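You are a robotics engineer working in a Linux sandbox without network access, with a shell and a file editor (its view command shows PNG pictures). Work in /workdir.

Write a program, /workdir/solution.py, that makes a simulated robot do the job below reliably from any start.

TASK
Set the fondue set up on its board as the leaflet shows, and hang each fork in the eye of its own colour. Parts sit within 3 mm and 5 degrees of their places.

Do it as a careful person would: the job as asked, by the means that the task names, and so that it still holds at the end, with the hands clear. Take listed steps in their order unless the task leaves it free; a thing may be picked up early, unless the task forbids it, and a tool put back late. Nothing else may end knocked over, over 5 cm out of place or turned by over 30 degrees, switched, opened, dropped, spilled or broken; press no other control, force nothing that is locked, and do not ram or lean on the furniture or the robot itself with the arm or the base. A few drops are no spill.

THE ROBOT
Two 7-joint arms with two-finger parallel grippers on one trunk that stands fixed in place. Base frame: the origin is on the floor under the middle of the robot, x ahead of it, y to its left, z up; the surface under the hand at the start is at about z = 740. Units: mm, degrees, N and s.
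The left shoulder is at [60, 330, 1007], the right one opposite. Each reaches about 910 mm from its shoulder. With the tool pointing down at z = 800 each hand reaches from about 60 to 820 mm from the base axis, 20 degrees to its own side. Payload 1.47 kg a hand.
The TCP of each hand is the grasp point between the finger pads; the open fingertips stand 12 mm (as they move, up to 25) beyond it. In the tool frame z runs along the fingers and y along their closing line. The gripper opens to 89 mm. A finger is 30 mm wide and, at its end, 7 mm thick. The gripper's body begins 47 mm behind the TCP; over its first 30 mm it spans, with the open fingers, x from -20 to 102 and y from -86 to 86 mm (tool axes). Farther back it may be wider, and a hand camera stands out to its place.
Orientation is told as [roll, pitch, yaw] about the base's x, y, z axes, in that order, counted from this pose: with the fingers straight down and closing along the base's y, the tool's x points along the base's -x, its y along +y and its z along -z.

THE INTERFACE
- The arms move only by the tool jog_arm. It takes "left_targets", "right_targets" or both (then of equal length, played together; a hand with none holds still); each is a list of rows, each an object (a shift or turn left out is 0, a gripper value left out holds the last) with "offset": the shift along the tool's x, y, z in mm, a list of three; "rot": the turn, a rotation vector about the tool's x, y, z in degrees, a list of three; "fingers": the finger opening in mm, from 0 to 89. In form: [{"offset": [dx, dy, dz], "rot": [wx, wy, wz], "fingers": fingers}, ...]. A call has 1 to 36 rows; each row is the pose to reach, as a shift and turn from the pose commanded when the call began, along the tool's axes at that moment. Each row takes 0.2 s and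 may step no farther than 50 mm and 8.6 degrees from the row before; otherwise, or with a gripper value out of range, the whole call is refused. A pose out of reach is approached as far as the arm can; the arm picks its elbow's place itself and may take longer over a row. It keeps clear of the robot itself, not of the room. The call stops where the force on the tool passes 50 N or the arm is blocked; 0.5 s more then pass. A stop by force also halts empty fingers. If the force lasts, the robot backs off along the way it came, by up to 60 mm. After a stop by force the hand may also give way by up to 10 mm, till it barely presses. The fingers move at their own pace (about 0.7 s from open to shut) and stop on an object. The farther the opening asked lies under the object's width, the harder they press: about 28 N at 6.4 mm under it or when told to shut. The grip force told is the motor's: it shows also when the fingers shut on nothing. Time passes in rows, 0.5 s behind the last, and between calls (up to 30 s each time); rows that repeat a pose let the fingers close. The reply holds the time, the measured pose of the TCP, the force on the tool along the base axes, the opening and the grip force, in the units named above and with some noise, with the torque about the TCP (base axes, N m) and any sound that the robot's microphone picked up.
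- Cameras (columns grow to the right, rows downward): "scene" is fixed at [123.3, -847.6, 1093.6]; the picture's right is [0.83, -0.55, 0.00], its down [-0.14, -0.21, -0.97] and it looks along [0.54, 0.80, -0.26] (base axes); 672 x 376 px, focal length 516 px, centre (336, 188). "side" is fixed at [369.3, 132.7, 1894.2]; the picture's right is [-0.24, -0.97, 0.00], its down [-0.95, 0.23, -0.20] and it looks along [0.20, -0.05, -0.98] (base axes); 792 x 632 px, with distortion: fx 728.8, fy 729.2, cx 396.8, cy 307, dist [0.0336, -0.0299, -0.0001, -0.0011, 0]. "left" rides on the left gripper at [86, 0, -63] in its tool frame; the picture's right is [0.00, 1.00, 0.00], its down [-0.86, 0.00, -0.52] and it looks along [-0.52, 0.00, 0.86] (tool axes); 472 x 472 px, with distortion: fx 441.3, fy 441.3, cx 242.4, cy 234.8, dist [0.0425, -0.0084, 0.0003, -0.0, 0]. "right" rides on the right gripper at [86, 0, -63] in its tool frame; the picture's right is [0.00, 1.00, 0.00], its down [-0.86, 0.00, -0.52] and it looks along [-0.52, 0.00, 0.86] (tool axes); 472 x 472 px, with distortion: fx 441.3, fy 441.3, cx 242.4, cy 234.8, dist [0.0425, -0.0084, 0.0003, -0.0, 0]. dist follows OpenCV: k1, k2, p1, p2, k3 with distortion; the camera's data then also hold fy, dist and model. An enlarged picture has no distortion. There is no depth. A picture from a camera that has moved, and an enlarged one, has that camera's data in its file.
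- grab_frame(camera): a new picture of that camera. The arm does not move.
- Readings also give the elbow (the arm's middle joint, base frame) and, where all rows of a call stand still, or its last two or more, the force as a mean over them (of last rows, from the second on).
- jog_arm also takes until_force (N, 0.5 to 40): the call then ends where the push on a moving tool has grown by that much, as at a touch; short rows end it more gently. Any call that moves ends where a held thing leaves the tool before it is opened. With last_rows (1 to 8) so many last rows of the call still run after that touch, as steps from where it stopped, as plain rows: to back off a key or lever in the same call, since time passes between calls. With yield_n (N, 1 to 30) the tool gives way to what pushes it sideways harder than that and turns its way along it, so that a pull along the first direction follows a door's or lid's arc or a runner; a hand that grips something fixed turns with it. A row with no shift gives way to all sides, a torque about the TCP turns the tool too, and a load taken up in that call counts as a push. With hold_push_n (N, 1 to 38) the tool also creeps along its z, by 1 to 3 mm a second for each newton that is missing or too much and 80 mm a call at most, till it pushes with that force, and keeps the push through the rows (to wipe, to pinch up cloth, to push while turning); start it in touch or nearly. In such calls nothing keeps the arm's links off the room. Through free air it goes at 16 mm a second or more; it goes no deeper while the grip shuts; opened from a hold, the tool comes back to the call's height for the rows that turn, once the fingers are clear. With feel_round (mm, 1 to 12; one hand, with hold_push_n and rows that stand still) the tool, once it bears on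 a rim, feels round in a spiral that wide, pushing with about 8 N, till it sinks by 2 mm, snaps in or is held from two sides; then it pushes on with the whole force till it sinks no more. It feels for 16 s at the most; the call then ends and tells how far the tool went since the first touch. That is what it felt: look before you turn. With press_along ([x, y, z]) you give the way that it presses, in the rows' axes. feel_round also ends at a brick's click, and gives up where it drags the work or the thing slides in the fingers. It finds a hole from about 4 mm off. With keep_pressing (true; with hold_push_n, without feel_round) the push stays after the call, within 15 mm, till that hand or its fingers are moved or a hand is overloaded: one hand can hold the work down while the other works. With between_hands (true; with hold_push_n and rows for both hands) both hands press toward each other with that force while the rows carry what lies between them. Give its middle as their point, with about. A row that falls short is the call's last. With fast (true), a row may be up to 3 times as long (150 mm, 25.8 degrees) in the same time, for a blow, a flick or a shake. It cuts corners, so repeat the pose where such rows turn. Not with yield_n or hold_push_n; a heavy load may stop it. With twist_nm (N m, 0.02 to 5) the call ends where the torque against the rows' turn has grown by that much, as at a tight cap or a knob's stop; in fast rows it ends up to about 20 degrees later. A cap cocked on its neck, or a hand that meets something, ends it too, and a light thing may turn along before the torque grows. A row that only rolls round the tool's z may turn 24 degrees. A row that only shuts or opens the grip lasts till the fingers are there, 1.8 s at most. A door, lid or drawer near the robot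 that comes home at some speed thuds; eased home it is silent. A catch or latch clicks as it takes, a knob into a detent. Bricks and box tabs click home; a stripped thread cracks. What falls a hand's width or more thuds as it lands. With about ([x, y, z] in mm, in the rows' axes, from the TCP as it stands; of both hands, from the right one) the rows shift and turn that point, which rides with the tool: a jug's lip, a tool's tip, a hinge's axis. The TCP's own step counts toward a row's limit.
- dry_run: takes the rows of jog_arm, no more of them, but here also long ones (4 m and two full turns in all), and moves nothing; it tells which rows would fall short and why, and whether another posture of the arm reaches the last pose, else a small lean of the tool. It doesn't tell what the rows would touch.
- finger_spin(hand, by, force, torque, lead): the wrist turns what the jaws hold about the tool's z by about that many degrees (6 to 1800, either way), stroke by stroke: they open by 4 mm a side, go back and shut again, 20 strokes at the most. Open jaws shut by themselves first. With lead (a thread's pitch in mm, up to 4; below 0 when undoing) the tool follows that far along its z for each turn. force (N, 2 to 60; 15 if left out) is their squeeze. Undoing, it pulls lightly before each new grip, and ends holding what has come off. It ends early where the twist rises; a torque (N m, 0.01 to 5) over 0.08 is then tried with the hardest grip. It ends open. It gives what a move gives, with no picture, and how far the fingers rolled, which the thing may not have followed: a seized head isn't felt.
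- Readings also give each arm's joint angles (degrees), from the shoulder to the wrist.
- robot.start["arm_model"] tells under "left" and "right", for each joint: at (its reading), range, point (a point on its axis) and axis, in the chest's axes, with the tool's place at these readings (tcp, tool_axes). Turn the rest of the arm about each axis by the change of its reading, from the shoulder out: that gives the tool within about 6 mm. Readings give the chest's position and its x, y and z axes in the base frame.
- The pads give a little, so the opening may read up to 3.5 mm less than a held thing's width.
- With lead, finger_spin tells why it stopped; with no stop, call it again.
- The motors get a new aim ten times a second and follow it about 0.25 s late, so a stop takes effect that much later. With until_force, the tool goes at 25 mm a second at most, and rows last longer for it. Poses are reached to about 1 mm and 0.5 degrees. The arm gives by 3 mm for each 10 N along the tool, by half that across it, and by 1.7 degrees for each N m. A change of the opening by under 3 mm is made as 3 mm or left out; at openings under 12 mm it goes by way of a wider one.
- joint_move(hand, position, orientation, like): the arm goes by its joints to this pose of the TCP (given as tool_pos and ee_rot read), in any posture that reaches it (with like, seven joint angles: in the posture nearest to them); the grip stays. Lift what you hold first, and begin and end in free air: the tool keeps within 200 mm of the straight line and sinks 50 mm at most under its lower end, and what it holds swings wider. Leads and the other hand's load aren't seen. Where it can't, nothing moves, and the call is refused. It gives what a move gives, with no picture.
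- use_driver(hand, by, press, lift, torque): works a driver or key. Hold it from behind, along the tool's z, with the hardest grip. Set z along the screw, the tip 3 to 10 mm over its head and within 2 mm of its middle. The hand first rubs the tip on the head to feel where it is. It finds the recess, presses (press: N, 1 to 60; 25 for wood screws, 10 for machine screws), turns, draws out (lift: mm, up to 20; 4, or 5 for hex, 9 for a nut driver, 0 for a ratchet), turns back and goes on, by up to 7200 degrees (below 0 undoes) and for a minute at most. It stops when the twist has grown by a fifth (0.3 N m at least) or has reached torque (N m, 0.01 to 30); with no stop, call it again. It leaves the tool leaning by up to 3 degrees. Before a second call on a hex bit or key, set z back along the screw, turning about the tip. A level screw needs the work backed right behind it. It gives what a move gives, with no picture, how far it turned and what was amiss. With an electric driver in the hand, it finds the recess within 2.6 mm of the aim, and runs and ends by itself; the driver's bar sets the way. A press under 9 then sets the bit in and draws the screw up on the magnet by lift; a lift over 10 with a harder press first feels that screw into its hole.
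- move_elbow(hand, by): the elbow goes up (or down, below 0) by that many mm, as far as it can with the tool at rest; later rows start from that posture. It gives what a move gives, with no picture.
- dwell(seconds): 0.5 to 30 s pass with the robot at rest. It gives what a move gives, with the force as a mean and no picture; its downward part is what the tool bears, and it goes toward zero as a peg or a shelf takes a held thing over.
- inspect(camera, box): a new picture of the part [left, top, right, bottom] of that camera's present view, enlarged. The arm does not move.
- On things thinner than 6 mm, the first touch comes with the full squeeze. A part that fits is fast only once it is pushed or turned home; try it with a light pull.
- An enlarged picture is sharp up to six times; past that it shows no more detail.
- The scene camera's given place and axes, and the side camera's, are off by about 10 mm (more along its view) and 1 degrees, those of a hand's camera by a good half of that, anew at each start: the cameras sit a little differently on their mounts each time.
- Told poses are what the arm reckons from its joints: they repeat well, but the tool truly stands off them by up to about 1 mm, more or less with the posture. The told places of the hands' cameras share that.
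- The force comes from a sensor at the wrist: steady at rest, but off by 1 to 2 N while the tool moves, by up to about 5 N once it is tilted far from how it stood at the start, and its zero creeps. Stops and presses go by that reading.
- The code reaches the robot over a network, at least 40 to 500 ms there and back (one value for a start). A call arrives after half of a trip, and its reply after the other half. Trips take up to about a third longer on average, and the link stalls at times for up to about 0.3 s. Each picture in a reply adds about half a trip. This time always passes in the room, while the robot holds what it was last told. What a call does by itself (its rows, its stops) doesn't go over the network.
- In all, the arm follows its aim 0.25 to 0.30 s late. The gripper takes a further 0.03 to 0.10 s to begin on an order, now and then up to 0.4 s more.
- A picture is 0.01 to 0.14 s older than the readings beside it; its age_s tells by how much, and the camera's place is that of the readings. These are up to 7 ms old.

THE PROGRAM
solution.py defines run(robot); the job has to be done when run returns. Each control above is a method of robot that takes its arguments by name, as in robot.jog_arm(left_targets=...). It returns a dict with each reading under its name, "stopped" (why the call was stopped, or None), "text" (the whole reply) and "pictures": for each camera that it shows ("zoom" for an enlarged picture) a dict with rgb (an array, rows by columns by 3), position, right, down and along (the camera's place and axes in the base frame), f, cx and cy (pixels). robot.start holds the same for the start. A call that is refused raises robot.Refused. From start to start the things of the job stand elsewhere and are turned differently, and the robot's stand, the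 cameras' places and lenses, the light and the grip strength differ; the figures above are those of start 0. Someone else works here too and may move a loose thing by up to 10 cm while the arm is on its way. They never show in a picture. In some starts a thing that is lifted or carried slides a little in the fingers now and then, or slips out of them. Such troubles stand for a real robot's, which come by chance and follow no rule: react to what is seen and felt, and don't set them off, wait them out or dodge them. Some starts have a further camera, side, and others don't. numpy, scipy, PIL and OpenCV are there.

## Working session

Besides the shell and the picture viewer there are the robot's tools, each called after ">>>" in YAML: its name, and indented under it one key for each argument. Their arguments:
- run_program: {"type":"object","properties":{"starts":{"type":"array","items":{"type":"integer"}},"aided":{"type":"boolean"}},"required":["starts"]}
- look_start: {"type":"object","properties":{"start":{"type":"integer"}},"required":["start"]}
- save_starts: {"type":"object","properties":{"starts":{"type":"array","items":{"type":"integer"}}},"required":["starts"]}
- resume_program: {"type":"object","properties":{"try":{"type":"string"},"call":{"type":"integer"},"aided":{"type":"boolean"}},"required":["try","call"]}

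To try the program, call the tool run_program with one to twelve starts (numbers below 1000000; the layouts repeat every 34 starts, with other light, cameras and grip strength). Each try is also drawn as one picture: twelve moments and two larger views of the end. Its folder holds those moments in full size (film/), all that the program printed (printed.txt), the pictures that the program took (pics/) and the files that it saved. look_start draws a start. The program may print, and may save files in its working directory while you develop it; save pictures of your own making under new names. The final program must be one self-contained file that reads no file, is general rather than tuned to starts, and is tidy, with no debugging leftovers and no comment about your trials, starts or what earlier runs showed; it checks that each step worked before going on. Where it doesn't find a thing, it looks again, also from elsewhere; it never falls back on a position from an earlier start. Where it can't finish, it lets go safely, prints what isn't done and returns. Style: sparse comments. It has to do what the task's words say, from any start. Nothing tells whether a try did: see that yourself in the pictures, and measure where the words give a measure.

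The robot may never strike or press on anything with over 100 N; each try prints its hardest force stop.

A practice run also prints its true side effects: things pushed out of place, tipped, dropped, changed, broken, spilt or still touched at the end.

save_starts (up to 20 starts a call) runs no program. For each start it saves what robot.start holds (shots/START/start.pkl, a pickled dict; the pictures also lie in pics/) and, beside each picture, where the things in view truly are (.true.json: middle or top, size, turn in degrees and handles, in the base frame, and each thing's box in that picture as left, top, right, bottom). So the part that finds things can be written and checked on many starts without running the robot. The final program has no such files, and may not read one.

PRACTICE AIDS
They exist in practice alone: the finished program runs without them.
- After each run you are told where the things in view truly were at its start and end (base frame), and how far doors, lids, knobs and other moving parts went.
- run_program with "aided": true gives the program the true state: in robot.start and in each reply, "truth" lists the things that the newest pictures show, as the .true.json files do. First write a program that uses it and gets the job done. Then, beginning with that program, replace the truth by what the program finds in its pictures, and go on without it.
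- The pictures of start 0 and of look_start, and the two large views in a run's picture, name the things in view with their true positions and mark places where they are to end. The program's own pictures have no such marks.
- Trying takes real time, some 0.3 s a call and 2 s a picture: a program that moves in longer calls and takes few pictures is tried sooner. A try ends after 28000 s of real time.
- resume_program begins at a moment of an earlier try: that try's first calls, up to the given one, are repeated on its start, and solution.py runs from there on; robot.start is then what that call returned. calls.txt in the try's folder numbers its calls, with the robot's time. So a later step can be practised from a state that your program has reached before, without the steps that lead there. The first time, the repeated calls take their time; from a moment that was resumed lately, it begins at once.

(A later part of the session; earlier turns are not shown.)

```bash
cd /workdir && cat src/b_arm.py
```

```text
# ---------------------------------------------------------------- arms

FINGERS_DOWN = np.diag([-1.0, 1.0, -1.0])
AMPLE = 30.0  # a margin beyond this earns a plan nothing more
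FINGER_BALLS = 12


def fingertip(opening):
    """How far the fingertips stand beyond the TCP."""
    return np.interp(opening, (0, 12, 30, 47, 60, 75, 89), (24.1, 24.8, 24.4, 23.1, 20.8, 17.1, 12.4))


def tool_balls(opening):
    """Balls (x, y, z, radius) that cover the gripper; the fingers' come first."""
    tip, half = fingertip(opening), opening / 2
    finger = ((11.5, 3.5, 4, 4), (8, 7, 21, 8), (6, 11, 42, 11))
    balls = [(i * x, j * (half + y), tip - z, r) for x, y, z, r in finger for i in (1, -1) for j in (1, -1)]
    balls += [(0, j * (30 + 0.42 * opening), -62, 21) for j in (1, -1)]
    balls += [(0, 0, -68, 22), (0, 28, -105, 38), (0, -28, -105, 38), (-42, 0, -100, 30),
              (88, 0, -66, 22), (56, 0, -98, 16), (0, 0, -165, 48), (0, 0, -240, 52)]
    return np.array(balls)


def prism(pose, top, radius=0.0, half=(0.0, 0.0), lean=0.0):
    """An obstacle that rises from the table: a rounded rectangle, which may lean along its x."""
    return np.array([pose[0, 3], pose[1, 3], np.radians(yaw_of(pose)), *half, radius, top, lean])


def rod(a, b, radius, top):
    way = (b - a)[:2]
    return np.array([*(a + b)[:2] / 2, np.arctan2(way[1], way[0]), length(way) / 2, 0, radius, top, 0])


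def grown(obstacles, wider, higher=0.0):
    return [obstacle + (0, 0, 0, 0, 0, wider, higher, 0) for obstacle in obstacles]


def room_gaps(centres, radii, obstacles):
    x, y, z = np.moveaxis(centres.astype(np.float32), -1, 0)
    gaps = np.full(x.shape, 500, np.float32)
    for cx, cy, yaw, half_x, half_y, radius, top, lean in np.float32(obstacles):
        c, s, dx, dy = np.cos(yaw), np.sin(yaw), x - cx, y - cy
        u = np.abs(c * dx + s * dy - lean * (np.clip(z, TABLE, top) - TABLE)) - half_x
        v = np.abs(c * dy - s * dx) - half_y
        side = np.hypot(np.maximum(u, 0), np.maximum(v, 0)) - radius
        gaps = np.minimum(gaps, np.hypot(np.maximum(side, 0), np.maximum(z - top, 0)))
    return gaps - radii


def tool_gap(poses, opening, obstacles):
    """Clearance of the gripper. The fingers are meant to come near things, and so count less."""
    balls = tool_balls(opening)
    centres = apply(poses, balls[:, :3])
    gaps = room_gaps(centres, balls[:, 3], obstacles)
    body = np.minimum(gaps, centres[..., 2] - balls[:, 3] - TABLE)[..., FINGER_BALLS:]
    return np.minimum(4 * gaps[..., :FINGER_BALLS].min(-1), 1.5 * body.min(-1))


def segment_gaps(points, a, b):
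    along = np.clip(((points - a) * (b - a)).sum(-1) / ((b - a) ** 2).sum(-1), 0, 1)
    return length(points - a - along[..., None] * (b - a))


class Chain:
    """The joints of one arm; every method takes a batch of postures (radians)."""

    def __init__(self, model, chest):
        self.zero = np.radians(model["at"])
        self.low, self.high = np.radians(model["range"]).T
        self.points = apply(chest, model["point"])
        self.axes = unit(np.array(model["axis"]) @ chest[:3, :3].T)
        self.tool = chest @ frame(model["tcp"], Rotation.from_matrix(np.transpose(model["tool_axes"])).as_matrix())
        self.skews = [np.cross(np.eye(3), axis) for axis in self.axes]

    def forward(self, q):
        spin, move = np.tile(np.eye(3), (len(q), 1, 1)), np.zeros((len(q), 3))
        axes, joints = np.zeros((2, len(q), 7, 3))
        for i, skew in enumerate(self.skews):
            axes[:, i], joints[:, i] = spin @ self.axes[i], spin @ self.points[i] + move
            angle = (q[:, i] - self.zero[i])[:, None, None]
            spin = spin @ (np.eye(3) + np.sin(angle) * skew + (1 - np.cos(angle)) * (skew @ skew))
            move = joints[:, i] - spin @ self.points[i]
        poses = np.tile(np.eye(4), (len(q), 1, 1))
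        poses[:, :3, :3], poses[:, :3, 3] = spin @ self.tool[:3, :3], spin @ self.tool[:3, 3] + move
        jacobians = np.concatenate([np.cross(axes, poses[:, None, :3, 3] - joints) / 1000, axes], 2)
        return poses, np.swapaxes(jacobians, 1, 2), joints

    def solve(self, q, goals, steps):
        """Least joint motion towards the goals, which is also how the arm follows rows."""
        for _ in range(steps):
            poses, jac, _ = self.forward(q)
            spins = goals[..., :3, :3] @ np.swapaxes(poses[:, :3, :3], 1, 2)
            error = np.c_[(goals[..., :3, 3] - poses[:, :3, 3]) / 1000, Rotation.from_matrix(spins).as_rotvec()]
            back = np.swapaxes(jac, 1, 2)
            step = (back @ np.linalg.solve(jac @ back + 1e-5 * np.eye(6), error[..., None]))[..., 0]
            q = np.clip(q + step / np.maximum(1, np.abs(step).max(1, keepdims=True) / 0.5), self.low, self.high)
        return q, length(error) < 2e-3

    def limb_balls(self, joints):
        elbow, wrist = joints[:, 3:4], joints[:, 4:5]
        shares = np.array([0, 0.3, 0.55, 0.8, 1])[:, None]
        return elbow + (wrist - elbow) * shares, np.array([62, 70, 60, 45, 50.0])

    def own_gap(self, poses, joints, balls):
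        """Clearance of the wrist, the gripper and its load from the rest of this arm."""
        limbs, radii = self.limb_balls(joints)
        centres = np.concatenate([apply(poses, balls[:, :3]), limbs[:, 3:]], 1)
        radii = np.r_[balls[:, 3], radii[3:]]
        shoulder = joints[:, :1]
        foot = segment_gaps(centres, shoulder - (0, 0, 300), shoulder) - radii - 68
        upper = segment_gaps(centres, shoulder, joints[:, 2:3]) - radii - 55
        fore = segment_gaps(centres, joints[:, 3:4], joints[:, 4:5]) - radii - 42
        fore = fore[:, :-2][:, balls[:, 2] > -150]
        return np.minimum(np.minimum(foot, upper).min(1), fore.min(1))

    def margin(self, q, opening, obstacles):
        poses, jac, joints = self.forward(q)
        limits = np.degrees(np.minimum(q - self.low, self.high - q).min(1))
        ease = np.sqrt(np.abs(np.linalg.eigvalsh(jac @ np.swapaxes(jac, 1, 2))[:, 0]))
        limbs, radii = self.limb_balls(joints)
        room = room_gaps(limbs, radii, obstacles).min(1)
        above = (limbs[..., 2] - radii).min(1) - TABLE - 80
        own = self.own_gap(poses, joints, tool_balls(opening))
        return np.min([2.5 * limits, 450 * ease, room - 10, above, own], 0)


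@dataclass
class Plan:
    hand: "Hand"
    choice: object
    posture: np.ndarray
    margin: float = 0.0
    score: float = 0.0


class Hand:
    """One arm with its gripper and camera."""

    def __init__(self, robot, readings, name):
        self.robot, self.readings, self.name = robot, readings, name
        self.side = 1 if name == "left" else -1
        chest = frame(readings["chest position"], np.transpose(readings["chest axes"]))
        self.chain = Chain(readings["arm_model"][name], chest)
        self.shoulder = self.chain.points[0]
        self.aim = self.pose
        self.opening = self.gap
        self.width = 0.0  # of what it is meant to hold
        self.mount = np.eye(4)
        self.balance = np.ones(3, np.float32)
        self.other = None

    @property
    def pose(self):
        spin = Rotation.from_euler("xyz", self.readings[f"{self.name}_ee_rot"], degrees=True).as_matrix()
        return frame(self.readings[f"{self.name}_tool_pos"], spin @ FINGERS_DOWN)

    @property
    def posture(self):
        return np.radians(self.readings[f"{self.name}_joint angles"])

    @property
    def gap(self):
        return self.readings[f"{self.name}_finger_gap"]

    @property
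    def busy(self):
        return self.opening == 0

    @property
    def pinches(self):
        return self.busy and self.gap > 1.5

    @property
    def holds(self):
        return self.pinches and abs(self.gap - self.width) < 4.5

    def bearing(self, pose):
        return np.degrees(np.arctan2(pose[1, 3] - self.shoulder[1], pose[0, 3] - self.shoulder[0]))

    def call(self, control, **arguments):
        try:
            reply = getattr(self.robot, control)(**arguments)
        except self.robot.Refused as refusal:
            raise Setback(f"{control} was refused: {refusal}") from None
        self.readings.update({key: value for key, value in reply.items() if key.startswith(("left_", "right_"))})
        return reply

    def follow(self, poses, **options):
        """Runs through the poses; gives why it stopped, or None."""
        size = 36 if options else 22
        for first in range(0, len(poses), size):
            batch = poses[first:first + size]
            sixes = [as_six(inverse(self.aim) @ pose) for pose in batch]
            rows = [{"offset": six[:3].tolist(), "rot": six[3:].tolist()} for six in sixes]
            stopped = self.call("jog_arm", **{f"{self.name}_targets": rows}, **options)["stopped"]
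            self.aim = batch[-1]
            if stopped:
                self.aim = self.pose
                return stopped
        return None

    def move(self, *goals, pace=40.0):
        """Straight moves through free air."""
        poses = [self.aim]
        for goal in goals:
            distance, angle = apart(poses[-1], goal)
            count = int(1.3 * max(distance / pace, angle / min(8, pace / 4))) + 1
            shares = np.arange(1, count + 1) / count
            poses += list(between(poses[-1], goal, shares - 0.045 * np.sin(2 * np.pi * shares)))
        stopped = self.follow(poses[1:] + [poses[-1]] * 2)
        distance, angle = apart(self.pose, goals[-1])
        if stopped:
            raise Setback(stopped)
        if distance > 6 or angle > 3:
            self.aim = self.pose
            raise OutOfReach(f"the {self.name} hand fell short by {distance:.0f} mm and {angle:.0f} degrees")
        self.aim = between(self.aim, self.pose, [0.3])[0]

    def feel(self, goal, force, pace=2.0):
        """A slow straight move that ends at a touch; tells whether it touched."""
        distance, angle = apart(self.aim, goal)
        count = int(max(distance / pace, angle / 2)) + 1
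        poses = list(between(self.aim, goal, np.arange(1, count + 1) / count))
        return self.follow(poses + [goal] * 2, until_force=force) is not None

    def look(self, box=None):
        if box is None:
            return View(self.call("grab_frame", camera=self.name)["pictures"][self.name], self)
        return View(self.call("inspect", camera=self.name, box=box)["pictures"]["zoom"], self)

    def fingers(self, opening):
        self.opening = float(np.clip(opening, 0, 89))
        self.call("jog_arm", **{f"{self.name}_targets": [{"fingers": self.opening}]})

    def seeds(self, goals):
        """Postures from which to search for each goal: the elbow swung both ways, the wrist both ways."""
        bearings = np.arctan2(goals[:, 1, 3] - self.shoulder[1], goals[:, 0, 3] - self.shoulder[0])
        rolls = bearings - np.arctan2(goals[:, 1, 0], goals[:, 0, 0])
        shapes = [(-0.9 * swing, -0.2, swing, 1.9, flip, 1.1 if flip == 0 else -0.8, flip)
                  for swing in (0, 0.6, -0.6, 1.3, -1.3) for flip in (0, 2.6, -2.6)]
        q = np.tile(shapes, (len(goals), 1, 1))
        q[..., 0] += bearings[:, None]
        q[..., 6] = wrap(q[..., 6] + rolls[:, None], 2 * np.pi)
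        return np.concatenate([np.clip(q, self.chain.low, self.chain.high),
                               np.tile(self.posture, (len(goals), 1, 1))], 1)

    def rate(self, paths, opening, obstacles):
        """For each path of poses: the best posture to begin with, and the least margin along it."""
        seeds = self.seeds(paths[:, 0])
        owner = np.repeat(np.arange(len(paths)), seeds.shape[1])
        first, reached = self.chain.solve(seeds.reshape(-1, 7), paths[owner, 0], 16)
        q, margins = first.copy(), np.where(reached, AMPLE, -1.0)
        for step in range(paths.shape[1]):
            live = margins > 0
            if not live.any():
                break
            q[live], reached = self.chain.solve(q[live], paths[owner[live], step], 4)
            here = np.where(reached, self.chain.margin(q[live], opening, obstacles), -1)
            margins[live] = np.minimum(margins[live], here)
        detour = length(first - self.posture) + 2 * np.abs(first[:, 2]) + np.abs(first[:, 4])
        best = (margins - 0.8 * detour).reshape(len(paths), -1).argmax(1) + np.arange(len(paths)) * seeds.shape[1]
        return first[best], margins[best], 0.8 * detour[best]

    def way_gap(self, q, load, obstacles, brink):
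        poses, _, joints = self.chain.forward(q)
        balls = np.vstack([tool_balls(max(self.opening, self.gap)), load])
        limbs, radii = self.chain.limb_balls(joints)
        centres, radii = np.concatenate([apply(poses, balls[:, :3]), limbs], 1), np.r_[balls[:, 3], radii]
        room = np.minimum(room_gaps(centres, radii, obstacles), centres[..., 2] - radii - TABLE - 60)
        headroom = np.maximum(1330 - centres[..., 2], 620 - centres[..., 0]) + 60 - radii
        other = (length(centres[:, :, None] - self.other.balls()[:, :3]) - self.other.balls()[:, 3]).min(2) - radii
        over = apply(poses, load[:, :3])[..., 0].min(1, initial=1000) - brink
        return np.min([*np.min([room, headroom, other], 2), over, self.chain.own_gap(poses, joints, balls) + 20], 0)

    def balls(self):
        poses, _, joints = self.chain.forward(self.posture[None])
        tool, (limbs, radii) = tool_balls(89)[FINGER_BALLS - 4:], self.chain.limb_balls(joints)
        return np.vstack([np.c_[apply(poses[0], tool[:, :3]), tool[:, 3]], np.c_[limbs[0], radii],
                          np.r_[self.shoulder, 80], np.r_[joints[0, :3:2].mean(0), 70]])

    def prisms(self):
        """What the other arm has to keep out of; an arm that is not busy will make way."""
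        limbs = [prism(shift(x, y), z + radius, radius) for x, y, z, radius in self.balls()] if self.busy else []
        return limbs + [prism(frame(self.shoulder), self.shoulder[2] + 200, 110)]

    def way_up(self, q, *surroundings):
        """How far the tool has to rise from this posture to be in free air, and the posture there."""
        lifts = np.arange(0, 161, 20)
        goals = np.array([shift(z=lift) for lift in lifts]) @ self.chain.forward(q[None])[0]
        postures, reached = self.chain.solve(np.tile(q, (len(lifts), 1)), goals, 8)
        merits = np.minimum(self.way_gap(postures, *surroundings), 35) - lifts / 20
        best = (merits - 1000 * ~reached).argmax()
        return lifts[best], postures[best]

    def travel(self, goal, obstacles, load=np.zeros((0, 4)), brink=0.0):
        """Goes by the joints, round the obstacles, to a posture or the free air over it; loads stay over the table."""
        lift = self.way_up(self.posture, load, obstacles, brink)[0]
        if lift:
            with suppress(OutOfReach):
                self.move(shift(z=lift) @ self.aim)
        start, goal, shares = self.posture, self.way_up(goal, load, obstacles, brink)[1], np.linspace(0, 1, 13)[:, None]
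        wanted = min(40, self.way_gap(np.array([start, goal]), load, obstacles, brink).min() - 4)
        random = np.random.default_rng(0)
        routes = []
        for spread in (0, 0.25, 0.5, 0.8):
            vias = (start + goal) / 2 + spread * random.normal(size=(90 if spread else 1, 7))
            vias = np.clip(vias, self.chain.low + 0.1, self.chain.high - 0.1)[:, None]
            ways = np.concatenate([start + (vias - start) * shares, vias + (goal - vias) * shares[1:]], 1)
            gaps = self.way_gap(ways.reshape(-1, 7), load, obstacles, brink).reshape(len(ways), -1).min(1)
            lengths = length(np.diff(ways, axis=1)).sum(1)
            routes += [(min(gap, wanted), -far, way) for gap, far, way in zip(gaps, lengths, ways)]
            gap, _, way = max(routes, key=lambda route: route[:2])
            if gap >= wanted:
                break
        if gap < min(15, wanted):
            raise OutOfReach(f"the {self.name} arm has no free way")
        self.hop(way)

    def hop(self, way):
        poses = self.chain.forward(way)[0]
        line = np.linspace(0, 1, len(way))[:, None]
        straight = np.abs(way - way[0] - (way[-1] - way[0]) * line).max() < 0.03
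        bulge = segment_gaps(poses[:, :3, 3], poses[0, :3, 3], poses[-1, :3, 3] + 0.01).max()
        sag = min(poses[0, 2, 3], poses[-1, 2, 3]) - poses[:, 2, 3].min()
        if len(way) < 3 or (straight and bulge < 90 and sag < 25):
            angles = Rotation.from_matrix(poses[-1, :3, :3] @ FINGERS_DOWN).as_euler("xyz", degrees=True)
            try:
                stopped = self.call("joint_move", hand=self.name, position=poses[-1, :3, 3].tolist(),
                                    orientation=angles.tolist(), like=np.degrees(way[-1]).tolist())["stopped"]
            except Setback:
                if len(way) < 3:
                    return self.move(poses[-1])
            else:
                self.aim = self.pose if stopped else poses[-1]
                if stopped:
                    raise Setback(stopped)
                return
        self.hop(way[:len(way) // 2 + 1])
        self.hop(way[len(way) // 2:])


def worth(margin):
    return np.minimum(margin, AMPLE) - 2 * np.maximum(0, 10 - margin)


def choose(options, steps, opening, obstacles):
    """The best plan among options (cost, hand, choice, key poses); None if none will do."""
    best = None
    for hand in dict.fromkeys(option[1] for option in options):
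        own = [option for option in options if option[1] is hand]
        keys = np.array([option[3] for option in own])
        stretch = length(apply(keys, [(0, 0, -247)])[..., 0, :] - hand.shoulder).max(1)
        near = np.flatnonzero(stretch < 720)
        if not len(near):
            continue
        keys = keys[near]
        legs = [between(keys[:, i], keys[:, i + 1], np.arange(1, n + 1) / n) for i, n in enumerate(steps)]
        paths = np.concatenate([keys[:, :1]] + legs, 1)
        around = obstacles + hand.other.prisms()
        gaps = tool_gap(paths, opening, around).min(1)
        costs = np.array([own[i][0] for i in near])
        hopes = worth(gaps) + worth((716 - stretch[near]) * 1.2) - costs
        order = [i for i in np.argsort(-hopes, kind="stable") if gaps[i] > 2]
        for first in range(0, min(len(order), 320), 40):
            batch = order[first:first + 40]
            if best and best.score + 6 >= hopes[batch[0]]:
                break
            postures, margins, detours = hand.rate(paths[batch], opening, around)
            for i, posture, margin, detour in zip(batch, postures, margins, detours):
                score = worth(gaps[i]) + worth(margin) - costs[i] - detour
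                if margin > 2 and (best is None or score > best.score):
                    best = Plan(hand, own[near[i]][2], posture, min(margin, gaps[i]), score)
    return best
```

```bash
cd /workdir && cat src/a_base.py; cat dev/hook.py; cat dev/mc0.py dev/mc1.py; ls runs | tail -5
```

```text
"""Sets up the fondue set on its board and hangs each fork in the eye of its colour.

Lengths are in mm and angles in degrees. Poses are 4 x 4 matrices in the base frame.
"""
import itertools
from contextlib import suppress
from copy import copy
from dataclasses import dataclass, field, replace
from functools import cache, cached_property, partial

import cv2
import numpy as np
from scipy.optimize import least_squares
from scipy.spatial.transform import Rotation

TABLE = 740.0


class Setback(Exception):
    """A step did not work; it may be tried again."""


class OutOfReach(Setback):
    """An arm does not get where it should; it has not touched anything."""


class DeadEnd(Setback):
    """Trying again is unlikely to help."""


# ---------------------------------------------------------------- poses

def frame(position=(0, 0, 0), rotation=None):
    pose = np.eye(4)
    pose[:3, 3] = position
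    if rotation is not None:
        pose[:3, :3] = rotation
    return pose


def shift(x=0.0, y=0.0, z=0.0):
    return frame((x, y, z))


def turn(axis, angle):
    c, s = np.cos(np.radians(angle)), np.sin(np.radians(angle))
    i, j = {"x": (1, 2), "y": (2, 0), "z": (0, 1)}[axis]
    pose = np.eye(4)
    pose[i, i], pose[i, j], pose[j, i], pose[j, j] = c, -s, s, c
    return pose


def nudge(sixes):
    """The pose for a shift and a rotation vector, or a stack of poses for a stack of them."""
    poses = np.tile(np.eye(4), sixes.shape[:-1] + (1, 1))
    poses[..., :3, :3] = Rotation.from_rotvec(sixes[..., 3:], degrees=True).as_matrix()
    poses[..., :3, 3] = sixes[..., :3]
    return poses


def as_six(pose):
    return np.r_[pose[:3, 3], Rotation.from_matrix(pose[:3, :3]).as_rotvec(degrees=True)]


def standing(x, y, z, yaw=0.0):
    return shift(x, y, z) @ turn("z", yaw)


def pointing(bearing, tilt):
    """Fingers down, then tilted towards the bearing; the camera is on that side."""
    return turn("z", bearing) @ turn("y", -tilt) @ turn("x", 180)


def at_height(pose, z):
    return shift(z=z - pose[2, 3]) @ pose


def inverse(pose):
    return np.linalg.inv(pose)


def apply(pose, points):
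    return np.asarray(points, float) @ np.swapaxes(pose[..., :3, :3], -1, -2) + pose[..., None, :3, 3]


def yaw_of(pose):
    return np.degrees(np.arctan2(-pose[0, 1], pose[1, 1]))


def lean_of(pose):
    return np.degrees(np.arccos(np.clip(pose[2, 2], -1, 1)))


def lies(pose):
    return lean_of(pose) > 40


def unrolled(pose):
    """The pose turned about its own z so that its x points as far up as it can."""
    return pose @ turn("z", np.degrees(np.arctan2(pose[2, 1], pose[2, 0])))


def turned_like(place, pose, period):
    """The place, in that one of its equal turns that is nearest to the pose."""
    swing = yaw_of(pose) - yaw_of(place)
    return place @ turn("z", swing - wrap(swing, period) if period else swing)


def wrap(angle, period=360.0):
    return (angle + period / 2) % period - period / 2


def length(vectors):
    return np.linalg.norm(vectors, axis=-1)


def unit(vectors):
    return vectors / (length(vectors)[..., None] + 1e-9)


def apart(a, b):
    six = as_six(inverse(a) @ b)
    return length(six[:3]), length(six[3:])


def offset(a, b):
    """Level distance between two poses."""
    return length(a[:2, 3] - b[:2, 3])


def between(a, b, shares):
    """Poses on the straight way from a to b; both may be stacks of poses."""
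    shares = np.asarray(shares, float)[:, None]
    spin = Rotation.from_matrix(np.swapaxes(a[..., :3, :3], -1, -2) @ b[..., :3, :3]).as_rotvec()
    spins = spin[..., None, :] * shares
    poses = np.zeros(spins.shape[:-1] + (4, 4))
    turns = Rotation.from_rotvec(spins.reshape(-1, 3)).as_matrix().reshape(spins.shape + (3,))
    poses[..., :3, :3] = a[..., None, :3, :3] @ turns
    poses[..., 3] = a[..., None, :, 3] + (b - a)[..., None, :, 3] * shares
    return poses



# ---- dev logging
import pickle as _pk, time as _time, traceback as _tb
np.set_printoptions(precision=1,suppress=True,linewidth=190)
class _Log:
    def __init__(s, r): s.r=r; s.start=r.start; s.Refused=r.Refused; s.log=[]; s.last=dict(r.start); s.truth=r.start.get('truth') or []; s.tag='survey'; s.n=0; s.hand='left'; s.p0=0; s.f=open('out.txt','w')
    def say(s,*a,loud=False):
        t=' '.join(str(x) for x in a); print('[%d %.0fs]'%(s.n,s.last['time_s']),t,file=s.f,flush=True)
        if loud: print('[%d]'%s.n,t[:150])
    def __getattr__(s, n):
        def f(**k):
            s.n+=1
            o=getattr(s.r,n)(**k)
            s.last.update({a:b for a,b in o.items() if a not in('pictures','truth')})
            if o.get('truth') is not None: s.truth=o['truth']
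            for c,p in (o.get('pictures') or {}).items():
                s.log.append(dict(tag=s.tag,call=s.n,hand=k.get('camera'),pic={a:b for a,b in p.items() if a!='rgb'},read={a:b for a,b in s.last.items() if a not in('pictures','truth','text','arm_model')},truth=o.get('truth'),extra=dict(EXTRA)))
            if o.get('stopped') and 'changed by as much' not in o['stopped']: s.say('   [stopped]',o['stopped'][:75] if 'left the tool' not in o['stopped'] else 'left the tool','moved',(np.array(o[s.hand+'_tool_pos'])-s.p0).round(),'gap',o[s.hand+'_finger_gap'],loud=True)
            t=o.get('text') or ''
            if 'sound' in t or 'hear' in t: s.say('   [sound]',[l for l in t.split('\n') if 'sound' in l or 'hear' in l])
            return o
        return f
EXTRA={}; _R=None; _S=[]; _J=None
_TN={'snuffer':'burner snuffer','pot':'fondue pot'}
def _tp(t):
    c=np.array(t['centre']); z=t['foot_top_z'][0]; n=t['name']
    if n=='stove ring': return standing(c[0],c[1],c[2]-4,t['yaw'])@shift(0,-9.7)
    if n=='fondue pot': return standing(c[0],c[1],z,t['yaw']-90)@shift(-30)
    if 'fork' in n: return shift(*c) if t['foot_top_z'][1]-z>100 else standing(*c,t['yaw']+90)@shift(-57.5)
    if 'board' in n: return standing(c[0],c[1],z,t['yaw'])@shift(100)
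    return standing(c[0],c[1],z,0)
def _err(name,pose):
    n=_TN.get(name,'stove leg' if 'leg' in name else name.replace(' fork',' fondue fork')); T=[_tp(t) for t in _R.truth if t['name']==n]
    if not T or pose is None: return ''
    T=min(T,key=lambda T:offset(T,pose)); return 'err%s'%(pose-T)[:3,3]
_track=track
def track(*a,**k): s=_track(*a,**k); _S.append(s); return s
def _sc(): t=' '.join('%.2f/%.2f'%(s.edges,s.paint) for s in _S[-6:]); _S.clear(); return t
def _wrap(cls,name,after=None,before=None):
    old=getattr(cls,name)
    def f(self,*a,**k):
        if before: before(self,*a,**k)
        try: r=old(self,*a,**k)
        except Setback as e:
            if not hasattr(e,'told'): e.told=1; _R.say('  SETBACK',_R.tag,'in',name+':',str(e)[:45] if 'left the tool' not in str(e) else 'slip',_sc(),loud=True)
            raise
        if after: after(self,r,*a,**k)
        return r
    setattr(cls,name,f)
def _tag(t,**ex): _R.tag=t; EXTRA.clear(); EXTRA.update(ex,mounts={h.name:(h.mount,h.balance) for h in _J.hands},board=_J.board,leaflet=_J.leaflet,things={t.name:(t.pose,t.sits) for t in _J.things})
def _nm(t): return t.name.replace(' ','_')
_wrap(Room,'calibrate',lambda s,r,h:_R.say('mount',h.name,as_six(h.mount),_err('fondue board',s.board),_sc()),lambda s,h:_tag('board'))
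_wrap(Room,'find_board',lambda s,r,v:_R.say('board found',s.board[:3,3],'%.1f'%yaw_of(s.board),_err('fondue board',s.board),_sc()))
_wrap(Room,'survey',lambda s,r:_R.say('brink','[np.float64(%.1f)'%s.brink,'leaflet',s.leaflet[:2,3],'missing',[t.name for t in s.things if t.pose is None],_sc()[:0]))
_wrap(Room,'find',lambda s,r,t,h:_R.say('  found',t.name,_rel(s,t),_err(t.name,s.pose_of(t)),_sc()[:0],loud=t.sits is None),lambda s,t,h:_tag('find '+_nm(t)))
_wrap(Room,'confirm',lambda s,r,v,t,sp:_R.say('  confirm',_sc(),_err(t.name,t.pose)))
_wrap(Room,'verify',lambda s,r,v,t,p:_R.say('  verify',t.name,r,_sc(),t.sits is not None and (t.sits-t.place)[:3,3],_err(t.name,s.pose_of(t)),loud=False))
def _rel(s,t):
    p=s.pose_of(t)
    if p is None: return ''
    return '%s rel %s lean %.1f yaw %.1f'%('sits' if t.sits is not None else 'loose',(inverse(s.board@t.place)@p)[:3,3],lean_of(p),wrap(yaw_of(p)-yaw_of(s.board@t.place),t.kind.period or 360))
_wrap(Room,'examine',lambda s,r,t,g,e=():(_R.say('  examine',t.name,len(g),t.kind.middle(g[0][0]).round(),r and 'e%.2f p%.2f lean %.0f %s'%(r.seen.edges,r.seen.paint,lean_of(r.seen.pose),_err(t.name,r.seen.pose)),_sc()[:0]),_tag('find '+_nm(t))),lambda s,t,g,e=():_tag('examine '+_nm(t),pose=g[0][0],n_earlier=len(e)))
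_wrap(Job,'pick',lambda s,r,p,t:(_R.say('  picked gap',p.hand.gap,'force',_R.last[p.hand.name+'_finger_force']),setattr(_R,'hand',p.hand.name),setattr(_R,'p0',p.hand.pose[:3,3])),lambda s,p,t:(_tag('look '+_nm(t),grip=p.choice[0].pose),_R.say(t.name,p.hand.name,'tilt %.0f margin %.0f'%(180-lean_of(t.pose@p.choice[0].pose),p.margin))))
_wrap(Job,'sight',lambda s,r,h,t,held,b=None:_R.say('  sight',_sc(),'held moved',as_six(inverse(held)@r[0]),'SLID' if length(as_six(inverse(held)@r[0]))>4 else '','board',(r[1]@t.place-s.board@t.place)[:2,3],'%.1f'%wrap(yaw_of(r[1])-yaw_of(s.board)),_err('fondue board',r[1])),lambda s,h,t,held,b=None:_tag(('sight ' if b is None else 'hover ')+_nm(t),held=held))
_judge=judge; _LJ=[None]
def judge(*a,**k): _LJ[0]=_judge(*a,**k); return _LJ[0]
def _wit(s,r,h,t,held):
    P=h.pose@r[0]; T=[x for x in _R.truth if x['name']=='fondue pot']; B=[x for x in _R.truth if x['name']=='fondue board']; e=''
    if T and B: e='err rel board %s tilt %s/%.1f yaw %.1f'%(apply(inverse(_tp(B[0])),[T[0]['centre']])[0]-apply(inverse(s.board)@P,[(30,0,34.5)])[0],T[0]['tilt'],lean_of(P),wrap(T[0]['yaw']-B[0]['yaw']-90-yaw_of(P)+yaw_of(s.board)))
    _R.say('  witness moved',as_six(inverse(held)@r[0]),e,_sc(),loud=True)
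_wrap(Job,'witness',_wit,lambda s,h,t,held:_tag('witness '+_nm(t),pose=h.pose@held,balls=h.balls()))
_wrap(Job,'lower',lambda s,r,h,k,tool:_R.say('  lower' if r<6 else '  lower %s HIGH'%_R.tag,'%.1f'%r,_R.last[h.name+'_contact_force'],loud=r>=6))
_wrap(Job,'let_go',None,lambda s,h,t,p:_tag('after '+_nm(t),pose=p))
_wrap(Job,'set_down',lambda s,r,h,t,p,held:_R.say('  set down',t.name,p[:3,3],'lean %.0f'%lean_of(p),loud=True))
for _n in ('transfer','deliver','withdraw','refind_board'): _wrap(Job,_n)
_tr=trails
def trails(v,k,held):
    _R.log[-1]['tag']='trail'; _R.log[-1]['extra']=dict(EXTRA,held=held)
    r=_tr(v,k,held); p=_S[-1].pose; _R.say('  trails',r,'lean %.1f low %.0f'%(lean_of(p),p[2,3]-k.depth(p)-TABLE),_sc(),loud=r); return r
PRESET=0; UPTO=99
_fs=fondue_set
def fondue_set(b):
    T=_fs(b)
    for t in T[:PRESET]: t.sits=t.place
    return T[:UPTO]
_id=Room.identify
def _idn(s,v):
    keep=s.things; pre=[t for t in keep if t.sits is not None]
    for t in pre: t.pose=s.board@t.sits
    _id(s,v)
Room.identify=_idn
ONLY=range(99); FAKE=False
_fit=Job.fit
Job.fit=lambda s,t:_fit(s,t) if s.things.index(t) in ONLY else None
_wrap(Room,'find_slat',lambda s,r,v,n,sp:_R.say('  slat',r[:2,3],'%.0f'%yaw_of(r),loud=True))
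_wrap(Job,'put_slat_back',lambda s,r:_R.say('  put back',r,s.slat[:2,3],'%.0f'%yaw_of(s.slat),loud=True),lambda s:_tag('slat'))
if FAKE:
    _n=[0]; _tr2=trails; _pb=Job.put_slat_back
    def trails(v,k,held):
        _n[0]+=1; return _tr2(v,k,held) or _n[0]==1+int(_J.board[0,3])%2
    def _pb2(s):
        s.slat=shift(50,55)@s.slat@turn('z',65); return _pb(s)
    Job.put_slat_back=_pb2
AGAIN={'pot':4,'splash guard':2,'snuffer':2,'stove ring':2,'leg 2':2,'fuel tin':2,'red fork':2}
_fits=Thing.fits
Thing.fits=lambda s,p,b:_fits(s,p,b) and s.placings>=AGAIN.get(s.name,0)
_loc=locate
def locate(v,looks,*a):
    if looks is POT_BODY: _R.say('  BLIND',loud=True)
    return _loc(v,looks,*a)
ALWAYS=False
if ALWAYS:
    _v=Room.verify
    def _vv(s,v,t,p):
        _v(s,v,t,p); t.sits=None; return False
    Room.verify=_vv
_init=Job.__init__
def _i(s,r):
    global _J; _init(s,r); _J=s
Job.__init__=_i
_run=run
def run(robot):
    global _R; _R=_Log(robot)
    try: _run(_R)
    finally:
        import resource; _pk.dump(_R.log,open('log.pkl','wb')); print('rss',resource.getrusage(0).ru_maxrss//1000,'time %.0f'%_R.last['time_s'])
# make drop samples: (layout, thing name, pose, rest index)
from t8 import *
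rng=np.random.default_rng(int(sys.argv[1])); out=[]
for i in range(int(sys.argv[1]),34,2):
    J=make(i)
    for t in J.things:
        k=t.kind
        if t.name in('stove ring','pot','splash guard') or (k.hangs and rng.random()<0.6):
            t.pose=None; t.sits=t.place; continue
        p=J.plan_direct(t)
        if p is not None:
            way=np.array([w[:3,3] for w in p.choice[1]]) if not k.hangs else np.linspace(t.pose[:3,3],(J.board@t.place)[:3,3],9)
            obs=J.obstacles(but=t); n=0
            for _ in range(400):
                s=rng.uniform(0,8); a=way[int(s)]+(way[int(s)+1]-way[int(s)])*(s%1); xy=a[:2]+rng.normal(size=2)*45
                rel=apply(inverse(J.board),[(*xy,0)])[0]; on=abs(rel[1])<75 and -245<rel[0]<45
                R_=[(j,r) for j,(r,l) in enumerate(k.rests) if (j>0 or not k.rod) and (lies(r) or not k.rod)]
                R_=[(j,r) for j,r in R_ if (j%2==(0 if k.rod else 1))==on]
                j,r=R_[rng.integers(len(R_))]
                P=standing(*xy,0,rng.uniform(0,360))@r
                ax=k.axis(P,9); rad=k.radius if not k.hangs else 4
                ob=obs[1:] if on else obs
                if on: ob=[prism(J.board,TABLE+145,10)]+ob[1:]+[prism(J.board@shift(STOVE_X),TABLE+26,35)]
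                else: ob=[ob[0],prism(J.board,TABLE+145,10)]+ob[2:]
                if room_gaps(ax*(1,1,0),rad,ob).min()<0 or xy[0]<J.brink+20: continue
                out.append((i,t.name,P,j,on)); n+=1
                if n>=(2 if k.shape is LEG else 1): break
        t.pose=None; t.sits=t.place
pickle.dump(out,open('mc%s.pkl'%sys.argv[1],'wb')); print(len(out))
from t8 import *
import copy as _c
def state(i,name,cache={}):
    if i not in cache: cache[i]=make(i)
    J=_c.copy(cache[i]); J.things=[replace(t,misses=[]) for t in J.things]
    for t in J.things:
        if t.name==name: return J,t
        t.pose=None; t.sits=t.place
def chain(J,t):
    s=''
    for _ in range(5):
        if J.plan_direct(t): return s+'D'
        p=J.plan_stopover(t)
        c='s'
        if not p and lies(t.pose): p=J.plan_rescue(t); c='R%.0f'%p.choice[0].opening if p and p.choice[0].rough else 'r'
        if not p: return s+'-'
        s+=c; P=t.kind.unrolled(p.choice[2]); l=lean_of(P)
        if not t.kind.rod and l<45: P=standing(*P[:2,3],TABLE,yaw_of(P))
        elif t.name=='snuffer' and abs(l-90)<5: P=standing(*P[:2,3],0,yaw_of(P))@t.kind.rests[2][0]
        t.pose=P
    return s+'-'
if __name__=='__main__':
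    part,tag=sys.argv[1:3]; S=pickle.load(open('mc%s.pkl'%part,'rb')); res={}
    only=None
    if len(sys.argv)>3: only={k for k,v in pickle.load(open('mcr_%s_%s.pkl'%(sys.argv[3],part),'rb')).items() if v.endswith('-')}
    for n,(i,name,P,j,on) in enumerate(S):
        if only is not None and n not in only: continue
        J,t=state(i,name); t.pose=t.kind.unrolled(P); t.looks=t.kind.rests[j][1]; t0=time.time()
        res[n]=r=chain(J,t); m=t.kind.middle(P); rel=apply(inverse(J.board),[m])[0]
        if r.endswith('-') or only is not None: print(part,n,i,name,r,'on' if on else '','lean %.0f'%lean_of(P),m[:2].round(),'rel',rel[:2].round(),'yaw %.0f'%yaw_of(P),'%.0fs'%(time.time()-t0),flush=True)
    pickle.dump(res,open('mcr_%s_%s.pkl'%(tag,part),'wb')); print(len(res),'fail',sum(v.endswith('-') for v in res.values()))
049_start756
049_start757
049_start758
049_start759
049_start760
```

```bash
cd /workdir && python dev/ends.py 'runs/049*' && cp dev/m.png dev/m_ends.png; python dev/mis.py 'runs/049*'; cp dev/m.png dev/m_mis.png; cat dev/ends.py dev/mis.py; cat dev/mcb0.txt dev/mcb1.txt | head -70; nproc
```

```text
runs/049_start753 dwell at []
runs/049_start754 dwell at []
runs/049_start755 dwell at []
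runs/049_start756 dwell at []
757 390.8:grab 392.5:jog_ 395.9:jog_ 397.1:jog_ 401.6:jog_ 403.4:dwel 404.6:jog_ 407.3:jog_ 409.6:join 411.5:join 413.2:join 414.8:join 416.0:jog_ 417.6:jog_ 417.9:grab
758 589.8:grab 591.8:jog_ 595.3:jog_ 597.5:jog_ 600.7:jog_ 602.5:dwel 604.0:jog_ 606.4:jog_ 608.6:join 610.3:jog_ 612.0:jog_ 612.4:grab
# first and last film frame of each run, and the last close hand picture of the forks -> dev/m.png ; lists mishap calls
import sys,glob
from PIL import Image, ImageDraw
runs=sorted(sum([glob.glob(a) for a in sys.argv[1:]],[]))
M=Image.new('RGB',(1420,300*len(runs)))
for i,r in enumerate(runs):
    f=sorted(glob.glob(r+'/film/*.png'))
    for j,n in enumerate((f[0],f[-1])):
        im=Image.open(n).convert('RGB').crop((0,30,640,373)).resize((560,300),Image.LANCZOS); ImageDraw.Draw(im).text((4,4),r[-12:],fill='red'); M.paste(im,(560*j,300*i))
    p=sorted(glob.glob(r+'/pics/*.png')); z=max(k for k,n in enumerate(p) if 'zoom' in n)
    M.paste(Image.open(p[z+1]).resize((300,300),Image.LANCZOS),(1120,300*i))
    print(r,'dwell at',[l.split()[1] for l in open(r+'/calls.txt') if 'dwell' in l])
M.save('/workdir/dev/m.png')
# for each dwell (mishap in a carry): the two pictures before and the two after -> dev/m.png
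import sys,glob
from PIL import Image, ImageDraw
rows=[]
for r in sorted(sum([glob.glob(a) for a in sys.argv[1:]],[])):
    L=[l.split() for l in open(r+'/calls.txt')]
    P=[p for p in sorted(glob.glob(r+'/pics/*.png'),key=lambda p:int(p.split('/')[-1].split('_')[0])) if not p.split('/')[-1].startswith('000')]
    G=[i for i,l in enumerate(L) if l[3] in('grab_frame','inspect')]
    assert len(G)==len(P),(len(G),len(P))
    for i,l in enumerate(L):
        if l[3]=='dwell':
            k=sum(g<i for g in G)
            print(r[-3:],' '.join(x[1]+':'+x[3][:4] for x in L[G[k-1]:G[k]+1]))
            rows.append([(P[j],r[-3:]+' '+L[G[j]][1]+' s') for j in (k-2,k-1,k,k+1,k+2) if j<len(P)])
M=Image.new('RGB',(1400,280*max(1,len(rows))))
for i,row in enumerate(rows):
    for j,(p,t) in enumerate(row):
        im=Image.open(p).convert('RGB').resize((280,280),Image.LANCZOS); ImageDraw.Draw(im).text((4,4),t,fill='red'); M.paste(im,(280*j,280*i))
M.save('/workdir/dev/m.png')
0 6 0 leg 2 -  lean 90 [ 635. -187.] rel [ 74. -54.] yaw 4 24s
0 10 0 green fork - on lean 90 [ 734. -150.] rel [43. 46.] yaw -32 15s
0 36 6 leg 1 rD  lean 90 [ 797. -284.] rel [277. 127.] yaw -27 10s
0 37 6 leg 1 rrrrr-  lean 90 [ 903. -160.] rel [152. 231.] yaw 119 54s
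0 39 6 leg 2 R34D  lean 90 [ 795. -137.] rel [131. 122.] yaw 51 9s
0 48 8 snuffer sssss-  lean 129 [ 762. -389.] rel [189. 152.] yaw 17 96s
0 66 12 snuffer -  lean 129 [ 856. -192.] rel [142. 196.] yaw -78 11s
0 78 14 leg 1 rrrrr-  lean 90 [ 665. -286.] rel [233.  42.] yaw 130 61s
0 79 14 leg 1 R34rrrr-  lean 90 [ 761. -216.] rel [159. 135.] yaw -150 55s
0 90 16 leg 1 - on lean 90 [ 697. -121.] rel [15. 57.] yaw -174 18s
0 97 16 red fork rsD  lean 90 [ 741. -178.] rel [ 71. 102.] yaw -86 7s
0 104 18 leg 1 R34sD  lean 90 [790. -96.] rel [-12. 128.] yaw 128 10s
0 115 20 leg 1 -  lean 90 [879. -80.] rel [ 36. 243.] yaw 126 12s
0 116 20 leg 1 -  lean 90 [ 711. -130.] rel [77. 71.] yaw 23 19s
0 129 22 leg 2 R22D  lean 90 [ 789. -282.] rel [-429.  -58.] yaw 5 7s
0 130 22 leg 3 -  lean 90 [ 731. -273.] rel [-416.   -1.] yaw 99 23s
0 137 24 leg 2 R46sD  lean 90 [ 845. -252.] rel [152. 251.] yaw -96 10s
0 148 26 snuffer -  lean 129 [ 872. -149.] rel [ 49. 212.] yaw 65 9s
0 150 26 leg 1 R22sD  lean 90 [ 739. -174.] rel [74. 79.] yaw -158 9s
0 155 26 green fork R58D  lean 90 [ 605. -221.] rel [121. -55.] yaw -166 14s
0 160 28 burner cover sssss-  lean 180 [ 386. -252.] rel [  49. -234.] yaw 169 20s
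0 174 30 leg 2 -  lean 90 [ 810. -185.] rel [ 80. 303.] yaw 56 13s
22 fail 14
1 38 7 leg 3 R22D  lean 90 [ 673. -304.] rel [199.  11.] yaw 125 10s
1 39 7 leg 3 -  lean 90 [ 688. -298.] rel [193.  26.] yaw 119 22s
1 47 9 leg 1 -  lean 90 [ 782. -294.] rel [178. 146.] yaw -88 14s
1 74 15 leg 1 R34sD  lean 90 [ 835. -340.] rel [184. 125.] yaw 156 10s
1 82 17 leg 1 sD  lean 90 [ 778. -125.] rel [ 62. 199.] yaw -16 1s
1 83 17 leg 1 sD  lean 90 [ 775. -231.] rel [168. 196.] yaw -88 1s
1 91 19 snuffer sssss-  lean 180 [ 830. -357.] rel [196. 149.] yaw -121 33s
1 100 21 snuffer sssss-  lean 180 [ 819. -353.] rel [220. 268.] yaw -145 19s
1 101 21 leg 1 -  lean 90 [704.  20.] rel [-161.  185.] yaw 174 16s
1 102 21 leg 1 -  lean 90 [ 763. -178.] rel [ 41. 227.] yaw 122 13s
1 106 23 snuffer -  lean 129 [ 802. -230.] rel [180. 192.] yaw 88 10s
1 107 23 leg 1 rrrrr-  lean 90 [ 832. -267.] rel [217. 222.] yaw -128 50s
1 108 23 leg 1 rrrrr-  lean 90 [ 745. -283.] rel [233. 135.] yaw 78 57s
1 129 27 leg 1 R34D  lean 90 [ 891. -311.] rel [188. 275.] yaw 65 8s
1 134 29 leg 1 rrrrr-  lean 90 [ 798. -179.] rel [179. 188.] yaw -79 59s
1 135 29 leg 1 rrrrr-  lean 90 [ 740. -248.] rel [248. 130.] yaw -80 48s
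1 139 29 leg 3 R22D  lean 90 [ 600. -179.] rel [179. -10.] yaw 69 11s
1 145 31 snuffer ssD  lean 129 [ 727. -355.] rel [296.  39.] yaw 101 14s
1 148 31 leg 2 R22sD  lean 90 [ 656. -302.] rel [240. -29.] yaw -41 12s
1 153 33 snuffer ssD  lean 129 [ 623. -408.] rel [354. -24.] yaw 134 19s
1 155 33 leg 1 -  lean 90 [ 910. -133.] rel [ 64. 248.] yaw -141 12s
1 158 33 leg 3 R34D  lean 90 [ 810. -232.] rel [168. 154.] yaw -60 8s
1 159 33 leg 3 -  lean 90 [ 910. -153.] rel [ 84. 249.] yaw -102 11s
23 fail 13
2Traceback (most recent call last):
  File "/workdir/dev/ends.py", line 10, in <module>
    p=sorted(glob.glob(r+'/pics/*.png')); z=max(k for k,n in enumerate(p) if 'zoom' in n)
                                            ~~~^^^^^^^^^^^^^^^^^^^^^^^^^^^^^^^^^^^^^^^^^^
ValueError: max() iterable argument is empty
```

```bash
cd /workdir && cat dev/t8.py dev/t7.py dev/q6.py dev/q3.py dev/mapp.py; cat dev/mcc0.txt dev/mcc1.txt
```

```text
# can a lying leg be taken, over a grid of places?
from t7 import *
def setup(i,upto):
    J=make(i)
    for t in J.things:
        if t.name==upto: return J,t
        t.pose=None; t.sits=t.place
def can(J,t):
    if J.plan_direct(t): return 'D'
    try: p=J.plan_stopover(t)
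    except Setback: return '-'
    return 'E' if p.choice[0].opening==89 else 'c'
if __name__=='__main__':
  for i in eval(sys.argv[1]):
    J,t=setup(i,'leg 2'); t.looks=LEG_LYING; out=[]; t0=time.time(); lie=shift(z=6)@LYING@shift(z=-40)
    print(i,'leaflet',J.leaflet[:2,3],'board',J.board[:2,3])
    for gap in (7,10,14):
        row=''
        for y in (-160,-80,0,80,160): t.pose=J.leaflet@shift(-gap,y)@turn('z',90)@lie; row+=can(J,t)
        print('  leaflet gap',gap,row,flush=True)
    for gap in (6.5,10):
        row=''
        for at,yaw in [((x,85+gap),0) for x in(-200,-100,0)]+[((x,-85-gap),0) for x in(-200,-100,0)]+[((55+gap,0),90),((-255-gap,0),90)]: t.pose=J.board@shift(*at)@turn('z',yaw)@lie; row+=can(J,t)
        print('  board gap',gap,row,'%.0fs'%(time.time()-t0),flush=True)
from vt import *
from kin1 import layout
from w1 import tname
import pickle
class Rb: pass
def make(i):
    r=Rb(); r.start=pickle.load(open(f'/workdir/shots/{i}/start.pkl','rb')); J=Job(r); D=layout(i); J.board=tpose(D['fondue board'][0]); J.things=fondue_set(J.board); J.surveyed=True
    # leaflet from the fixed cameras
    vs=[]
    for c in ('side','scene'):
        if c in r.start['pictures']:
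            h=FH('x'); h.gap=89; p=r.start['pictures'][c]; R=np.transpose([p[k] for k in('right','down','along')]); h.pose=frame(p['position'],Rotation.from_matrix(R).as_matrix())@inverse(CAMERA)
            v=View(p,h); v.maps[h.mount.tobytes()]=np.full((400,400),1e4,np.float32); u=v.project(apply(J.board,[(x,y,0) for x in range(-350,200,20) for y in(-130,-150,-170,-200)])); m=np.median(sample(v.rgb,u),0); h.balance=np.float32(np.array([.86,1,.72])*m[1]/m); vs.append(v)
    J.find_leaflet(vs[:1])
    F={c:tpose(D[c+' fondue fork'][0]) for c in EYES if c+' fondue fork' in D}; F['purple']=between(F['red'],F['green'],[.5])[0]
    legs=[tpose(t) for t in D['stove leg']]
    J.surveyed=False
    J.brink=BR.get(i,282)
    for t in J.things:
        t.looks=t.kind.rests[0][1]
        t.pose=F[t.name.split()[0]] if 'fork' in t.name else legs.pop() if 'leg' in t.name else tpose(D[tname(t.name)][0])
        if 'ring' in t.name: t.holder=[prism(t.pose,TABLE+12,half=(58,19))]
        else: J.note(t,t.pose,t.looks,[])
    J.surveyed=True
    return J
BR={}
if __name__=='__main__':
  for i in eval(sys.argv[1]):
    J=make(i); out=[]; t0=time.time()
    for t in J.things:
        k=t.kind; n=t.name.split()[0 if k.hangs else -1][:3]
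        p=J.plan_direct(t)
        if p is None:
            try:
                p=J.plan_stopover(t); t.pose=p.choice[2]; n+='(STOP %s%.0f)'%(p.hand.name[0],p.margin); p=J.plan_direct(t)
            except Setback: n+='(NOSTOP)'
        if lies(t.pose):
            q=p and J.plan_stand(p.hand,t,p.choice[0])
            out.append(n+(':NONE' if p is None else ':%s%.0f,%.0f'%(p.hand.name[0],p.margin,q.margin)))
        else:
            out.append(n+(':NONE' if p is None else ':%s%.0f/%.0f'%(p.hand.name[0],180-lean_of(p.choice[0].pose),p.margin)))
        t.pose=None; t.sits=t.place
    print(i,' '.join(out),'%.0fs'%(time.time()-t0),flush=True)
from mapp import *
ims=[]
for i in eval(sys.argv[1]):
    J=make(i); W=[]
    for t in J.things:
        if t.name in('snuffer','leg 1','leg 2','leg 3'):
            p=J.plan_direct(t)
            if t.name=='snuffer': im=draw(J,t,'L%d'%i)
            if p: W.append(np.array([w[:3,3] for w in p.choice[1]]))
        t.pose=None; t.sits=t.place
    for w,c in zip(W,[(0,0,255),(0,170,0),(255,0,0),(200,0,200)]):
        px=np.c_[(650-w[:,1])/2.5,(1000-w[:,0])/2.5].astype(np.int32); cv2.polylines(im,[px],False,c,1,cv2.LINE_AA); cv2.putText(im,'%d'%(w[:,2].max()-TABLE),(430,20+15*[k is w for k in W].index(True)),0,.45,c,1)
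    ims.append(im)
mont(ims,3)
from t8 import *
import sys; S=sys.modules[Job.__module__]; print(S)
J,t=setup(757,'leg 2'); t.looks=LEG_LYING
lie=shift(z=6)@LYING@shift(z=-40)
t.pose=standing(787,-87,TABLE,-36+180)@lie
ch=S.choose
def spy(options,steps,opening,obstacles):
    r=ch(options,steps,opening,obstacles)
    if not options: print('no options'); return r
    keys=np.array([o[3] for o in options]); sh=np.array([o[1].shoulder for o in options])
    st=length(apply(keys,[(0,0,-247)])[...,0,:]-sh[:,None]); g=tool_gap(keys,opening,obstacles)
    sc=np.minimum(712-st.max(1),g.min(1)-2); i=sc.argmax()
    print(len(options),'op',opening,'ok',(sc>0).sum(),r is not None,options[i][1].name,'end',options[i][2][2][:2,3]); print('   st',st[i].round()); print('   g ',g[i].round()); print('   ',options[i][2][1][:,:3,3].round().astype(int).tolist())
    return r
S.choose=spy
J.plan_stopover(t)
from mc1 import *
def draw(J,t,title='',extra=()):
    xs,ys=np.arange(1000,250,-2.5),np.arange(650,-650,-2.5); G=np.stack(np.meshgrid(xs,ys,indexing='ij'),-1)
    im=np.full(G.shape[:2]+(3,),255,np.uint8); obs=J.obstacles(but=t)
    for z,c in ((0,200),(24,160),(60,110),(130,40)): im[room_gaps(np.dstack([G,np.full(G.shape[:2],TABLE+z)]),0,obs)<=0]=c
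    px=lambda p:(int((650-p[1])/2.5),int((1000-p[0])/2.5))
    for P,c in [(t.pose,(0,0,255))]+[(e,(0,160,0)) for e in extra]:
        a,b=t.kind.axis(P,2); cv2.line(im,px(a),px(b),c,max(2,int(t.kind.radius/1.25))); cv2.circle(im,px(b),2,(255,0,0),-1)
    cv2.putText(im,title,(3,12),0,.45,(0,0,255),1); return im
if __name__=='__main__':
    ims=[]
    for part,n in eval(sys.argv[1]):
        i,name,P,j,on=pickle.load(open('mc%s.pkl'%part,'rb'))[n]
        J,t=state(i,name); t.pose=t.kind.unrolled(P)
        ims.append(draw(J,t,'%s/%s L%d %s'%(part,n,i,name),J.free_spots(t,lean_of(P),P)))
    mont(ims,3)
0 4 0 leg 1 -  lean 90 [ 822. -102.] rel [ -1. 137.] yaw 72 35s
0 12 0 blue fork - on lean 90 [738. -30.] rel [-77.  57.] yaw -146 40s
0 22 2 leg 3 - on lean 90 [ 706. -113.] rel [-45.  24.] yaw -9 56s
0 44 4 purple fork - on lean 90 [550.  -9.] rel [  6. -20.] yaw -38 64s
0 81 10 blue fork - on lean 90 [ 653. -176.] rel [20. -1.] yaw 32 35s
0 99 14 leg 1 - on lean 90 [697. -25.] rel [-29.  65.] yaw 117 54s
0 105 14 red fork - on lean 90 [673. -14.] rel [-39.  40.] yaw 61 46s
0 110 16 snuffer -  lean 129 [ 839. -236.] rel [127. 201.] yaw 101 24s
1 7 1 leg 2 - on lean 90 [592. -14.] rel [-44.  47.] yaw -41 64s
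1 30 5 leg 3 -  lean 90 [ 674. -160.] rel [ 0. 99.] yaw -91 35s
1 65 11 leg 3 - on lean 90 [ 651. -121.] rel [-38.  22.] yaw 96 52s
1 81 13 white fork - on lean 90 [ 598. -100.] rel [-50. -62.] yaw -75 45s
1 88 15 leg 1 -  lean 90 [ 802. -254.] rel [98. 90.] yaw -112 52s
1 91 15 leg 3 - on lean 90 [ 763. -128.] rel [-27.  49.] yaw 115 55s
1 92 15 leg 3 -  lean 90 [ 817. -143.] rel [-13. 104.] yaw -90 45s
1 93 15 green fork -  lean 90 [ 682. -223.] rel [ 70. -30.] yaw -2 51s
1 105 17 leg 3 - on lean 90 [619. -56.] rel [-7. 40.] yaw -97 53s
```

```bash
cd /workdir && python dev/ends.py 'runs/049_start75[3-689]' runs/049_start760 && cp dev/m.png dev/m_ends.png
```

```text
runs/049_start753 dwell at []
runs/049_start754 dwell at []
runs/049_start755 dwell at []
runs/049_start756 dwell at []
runs/049_start758 dwell at ['602.5']
runs/049_start759 dwell at []
runs/049_start760 dwell at []
```

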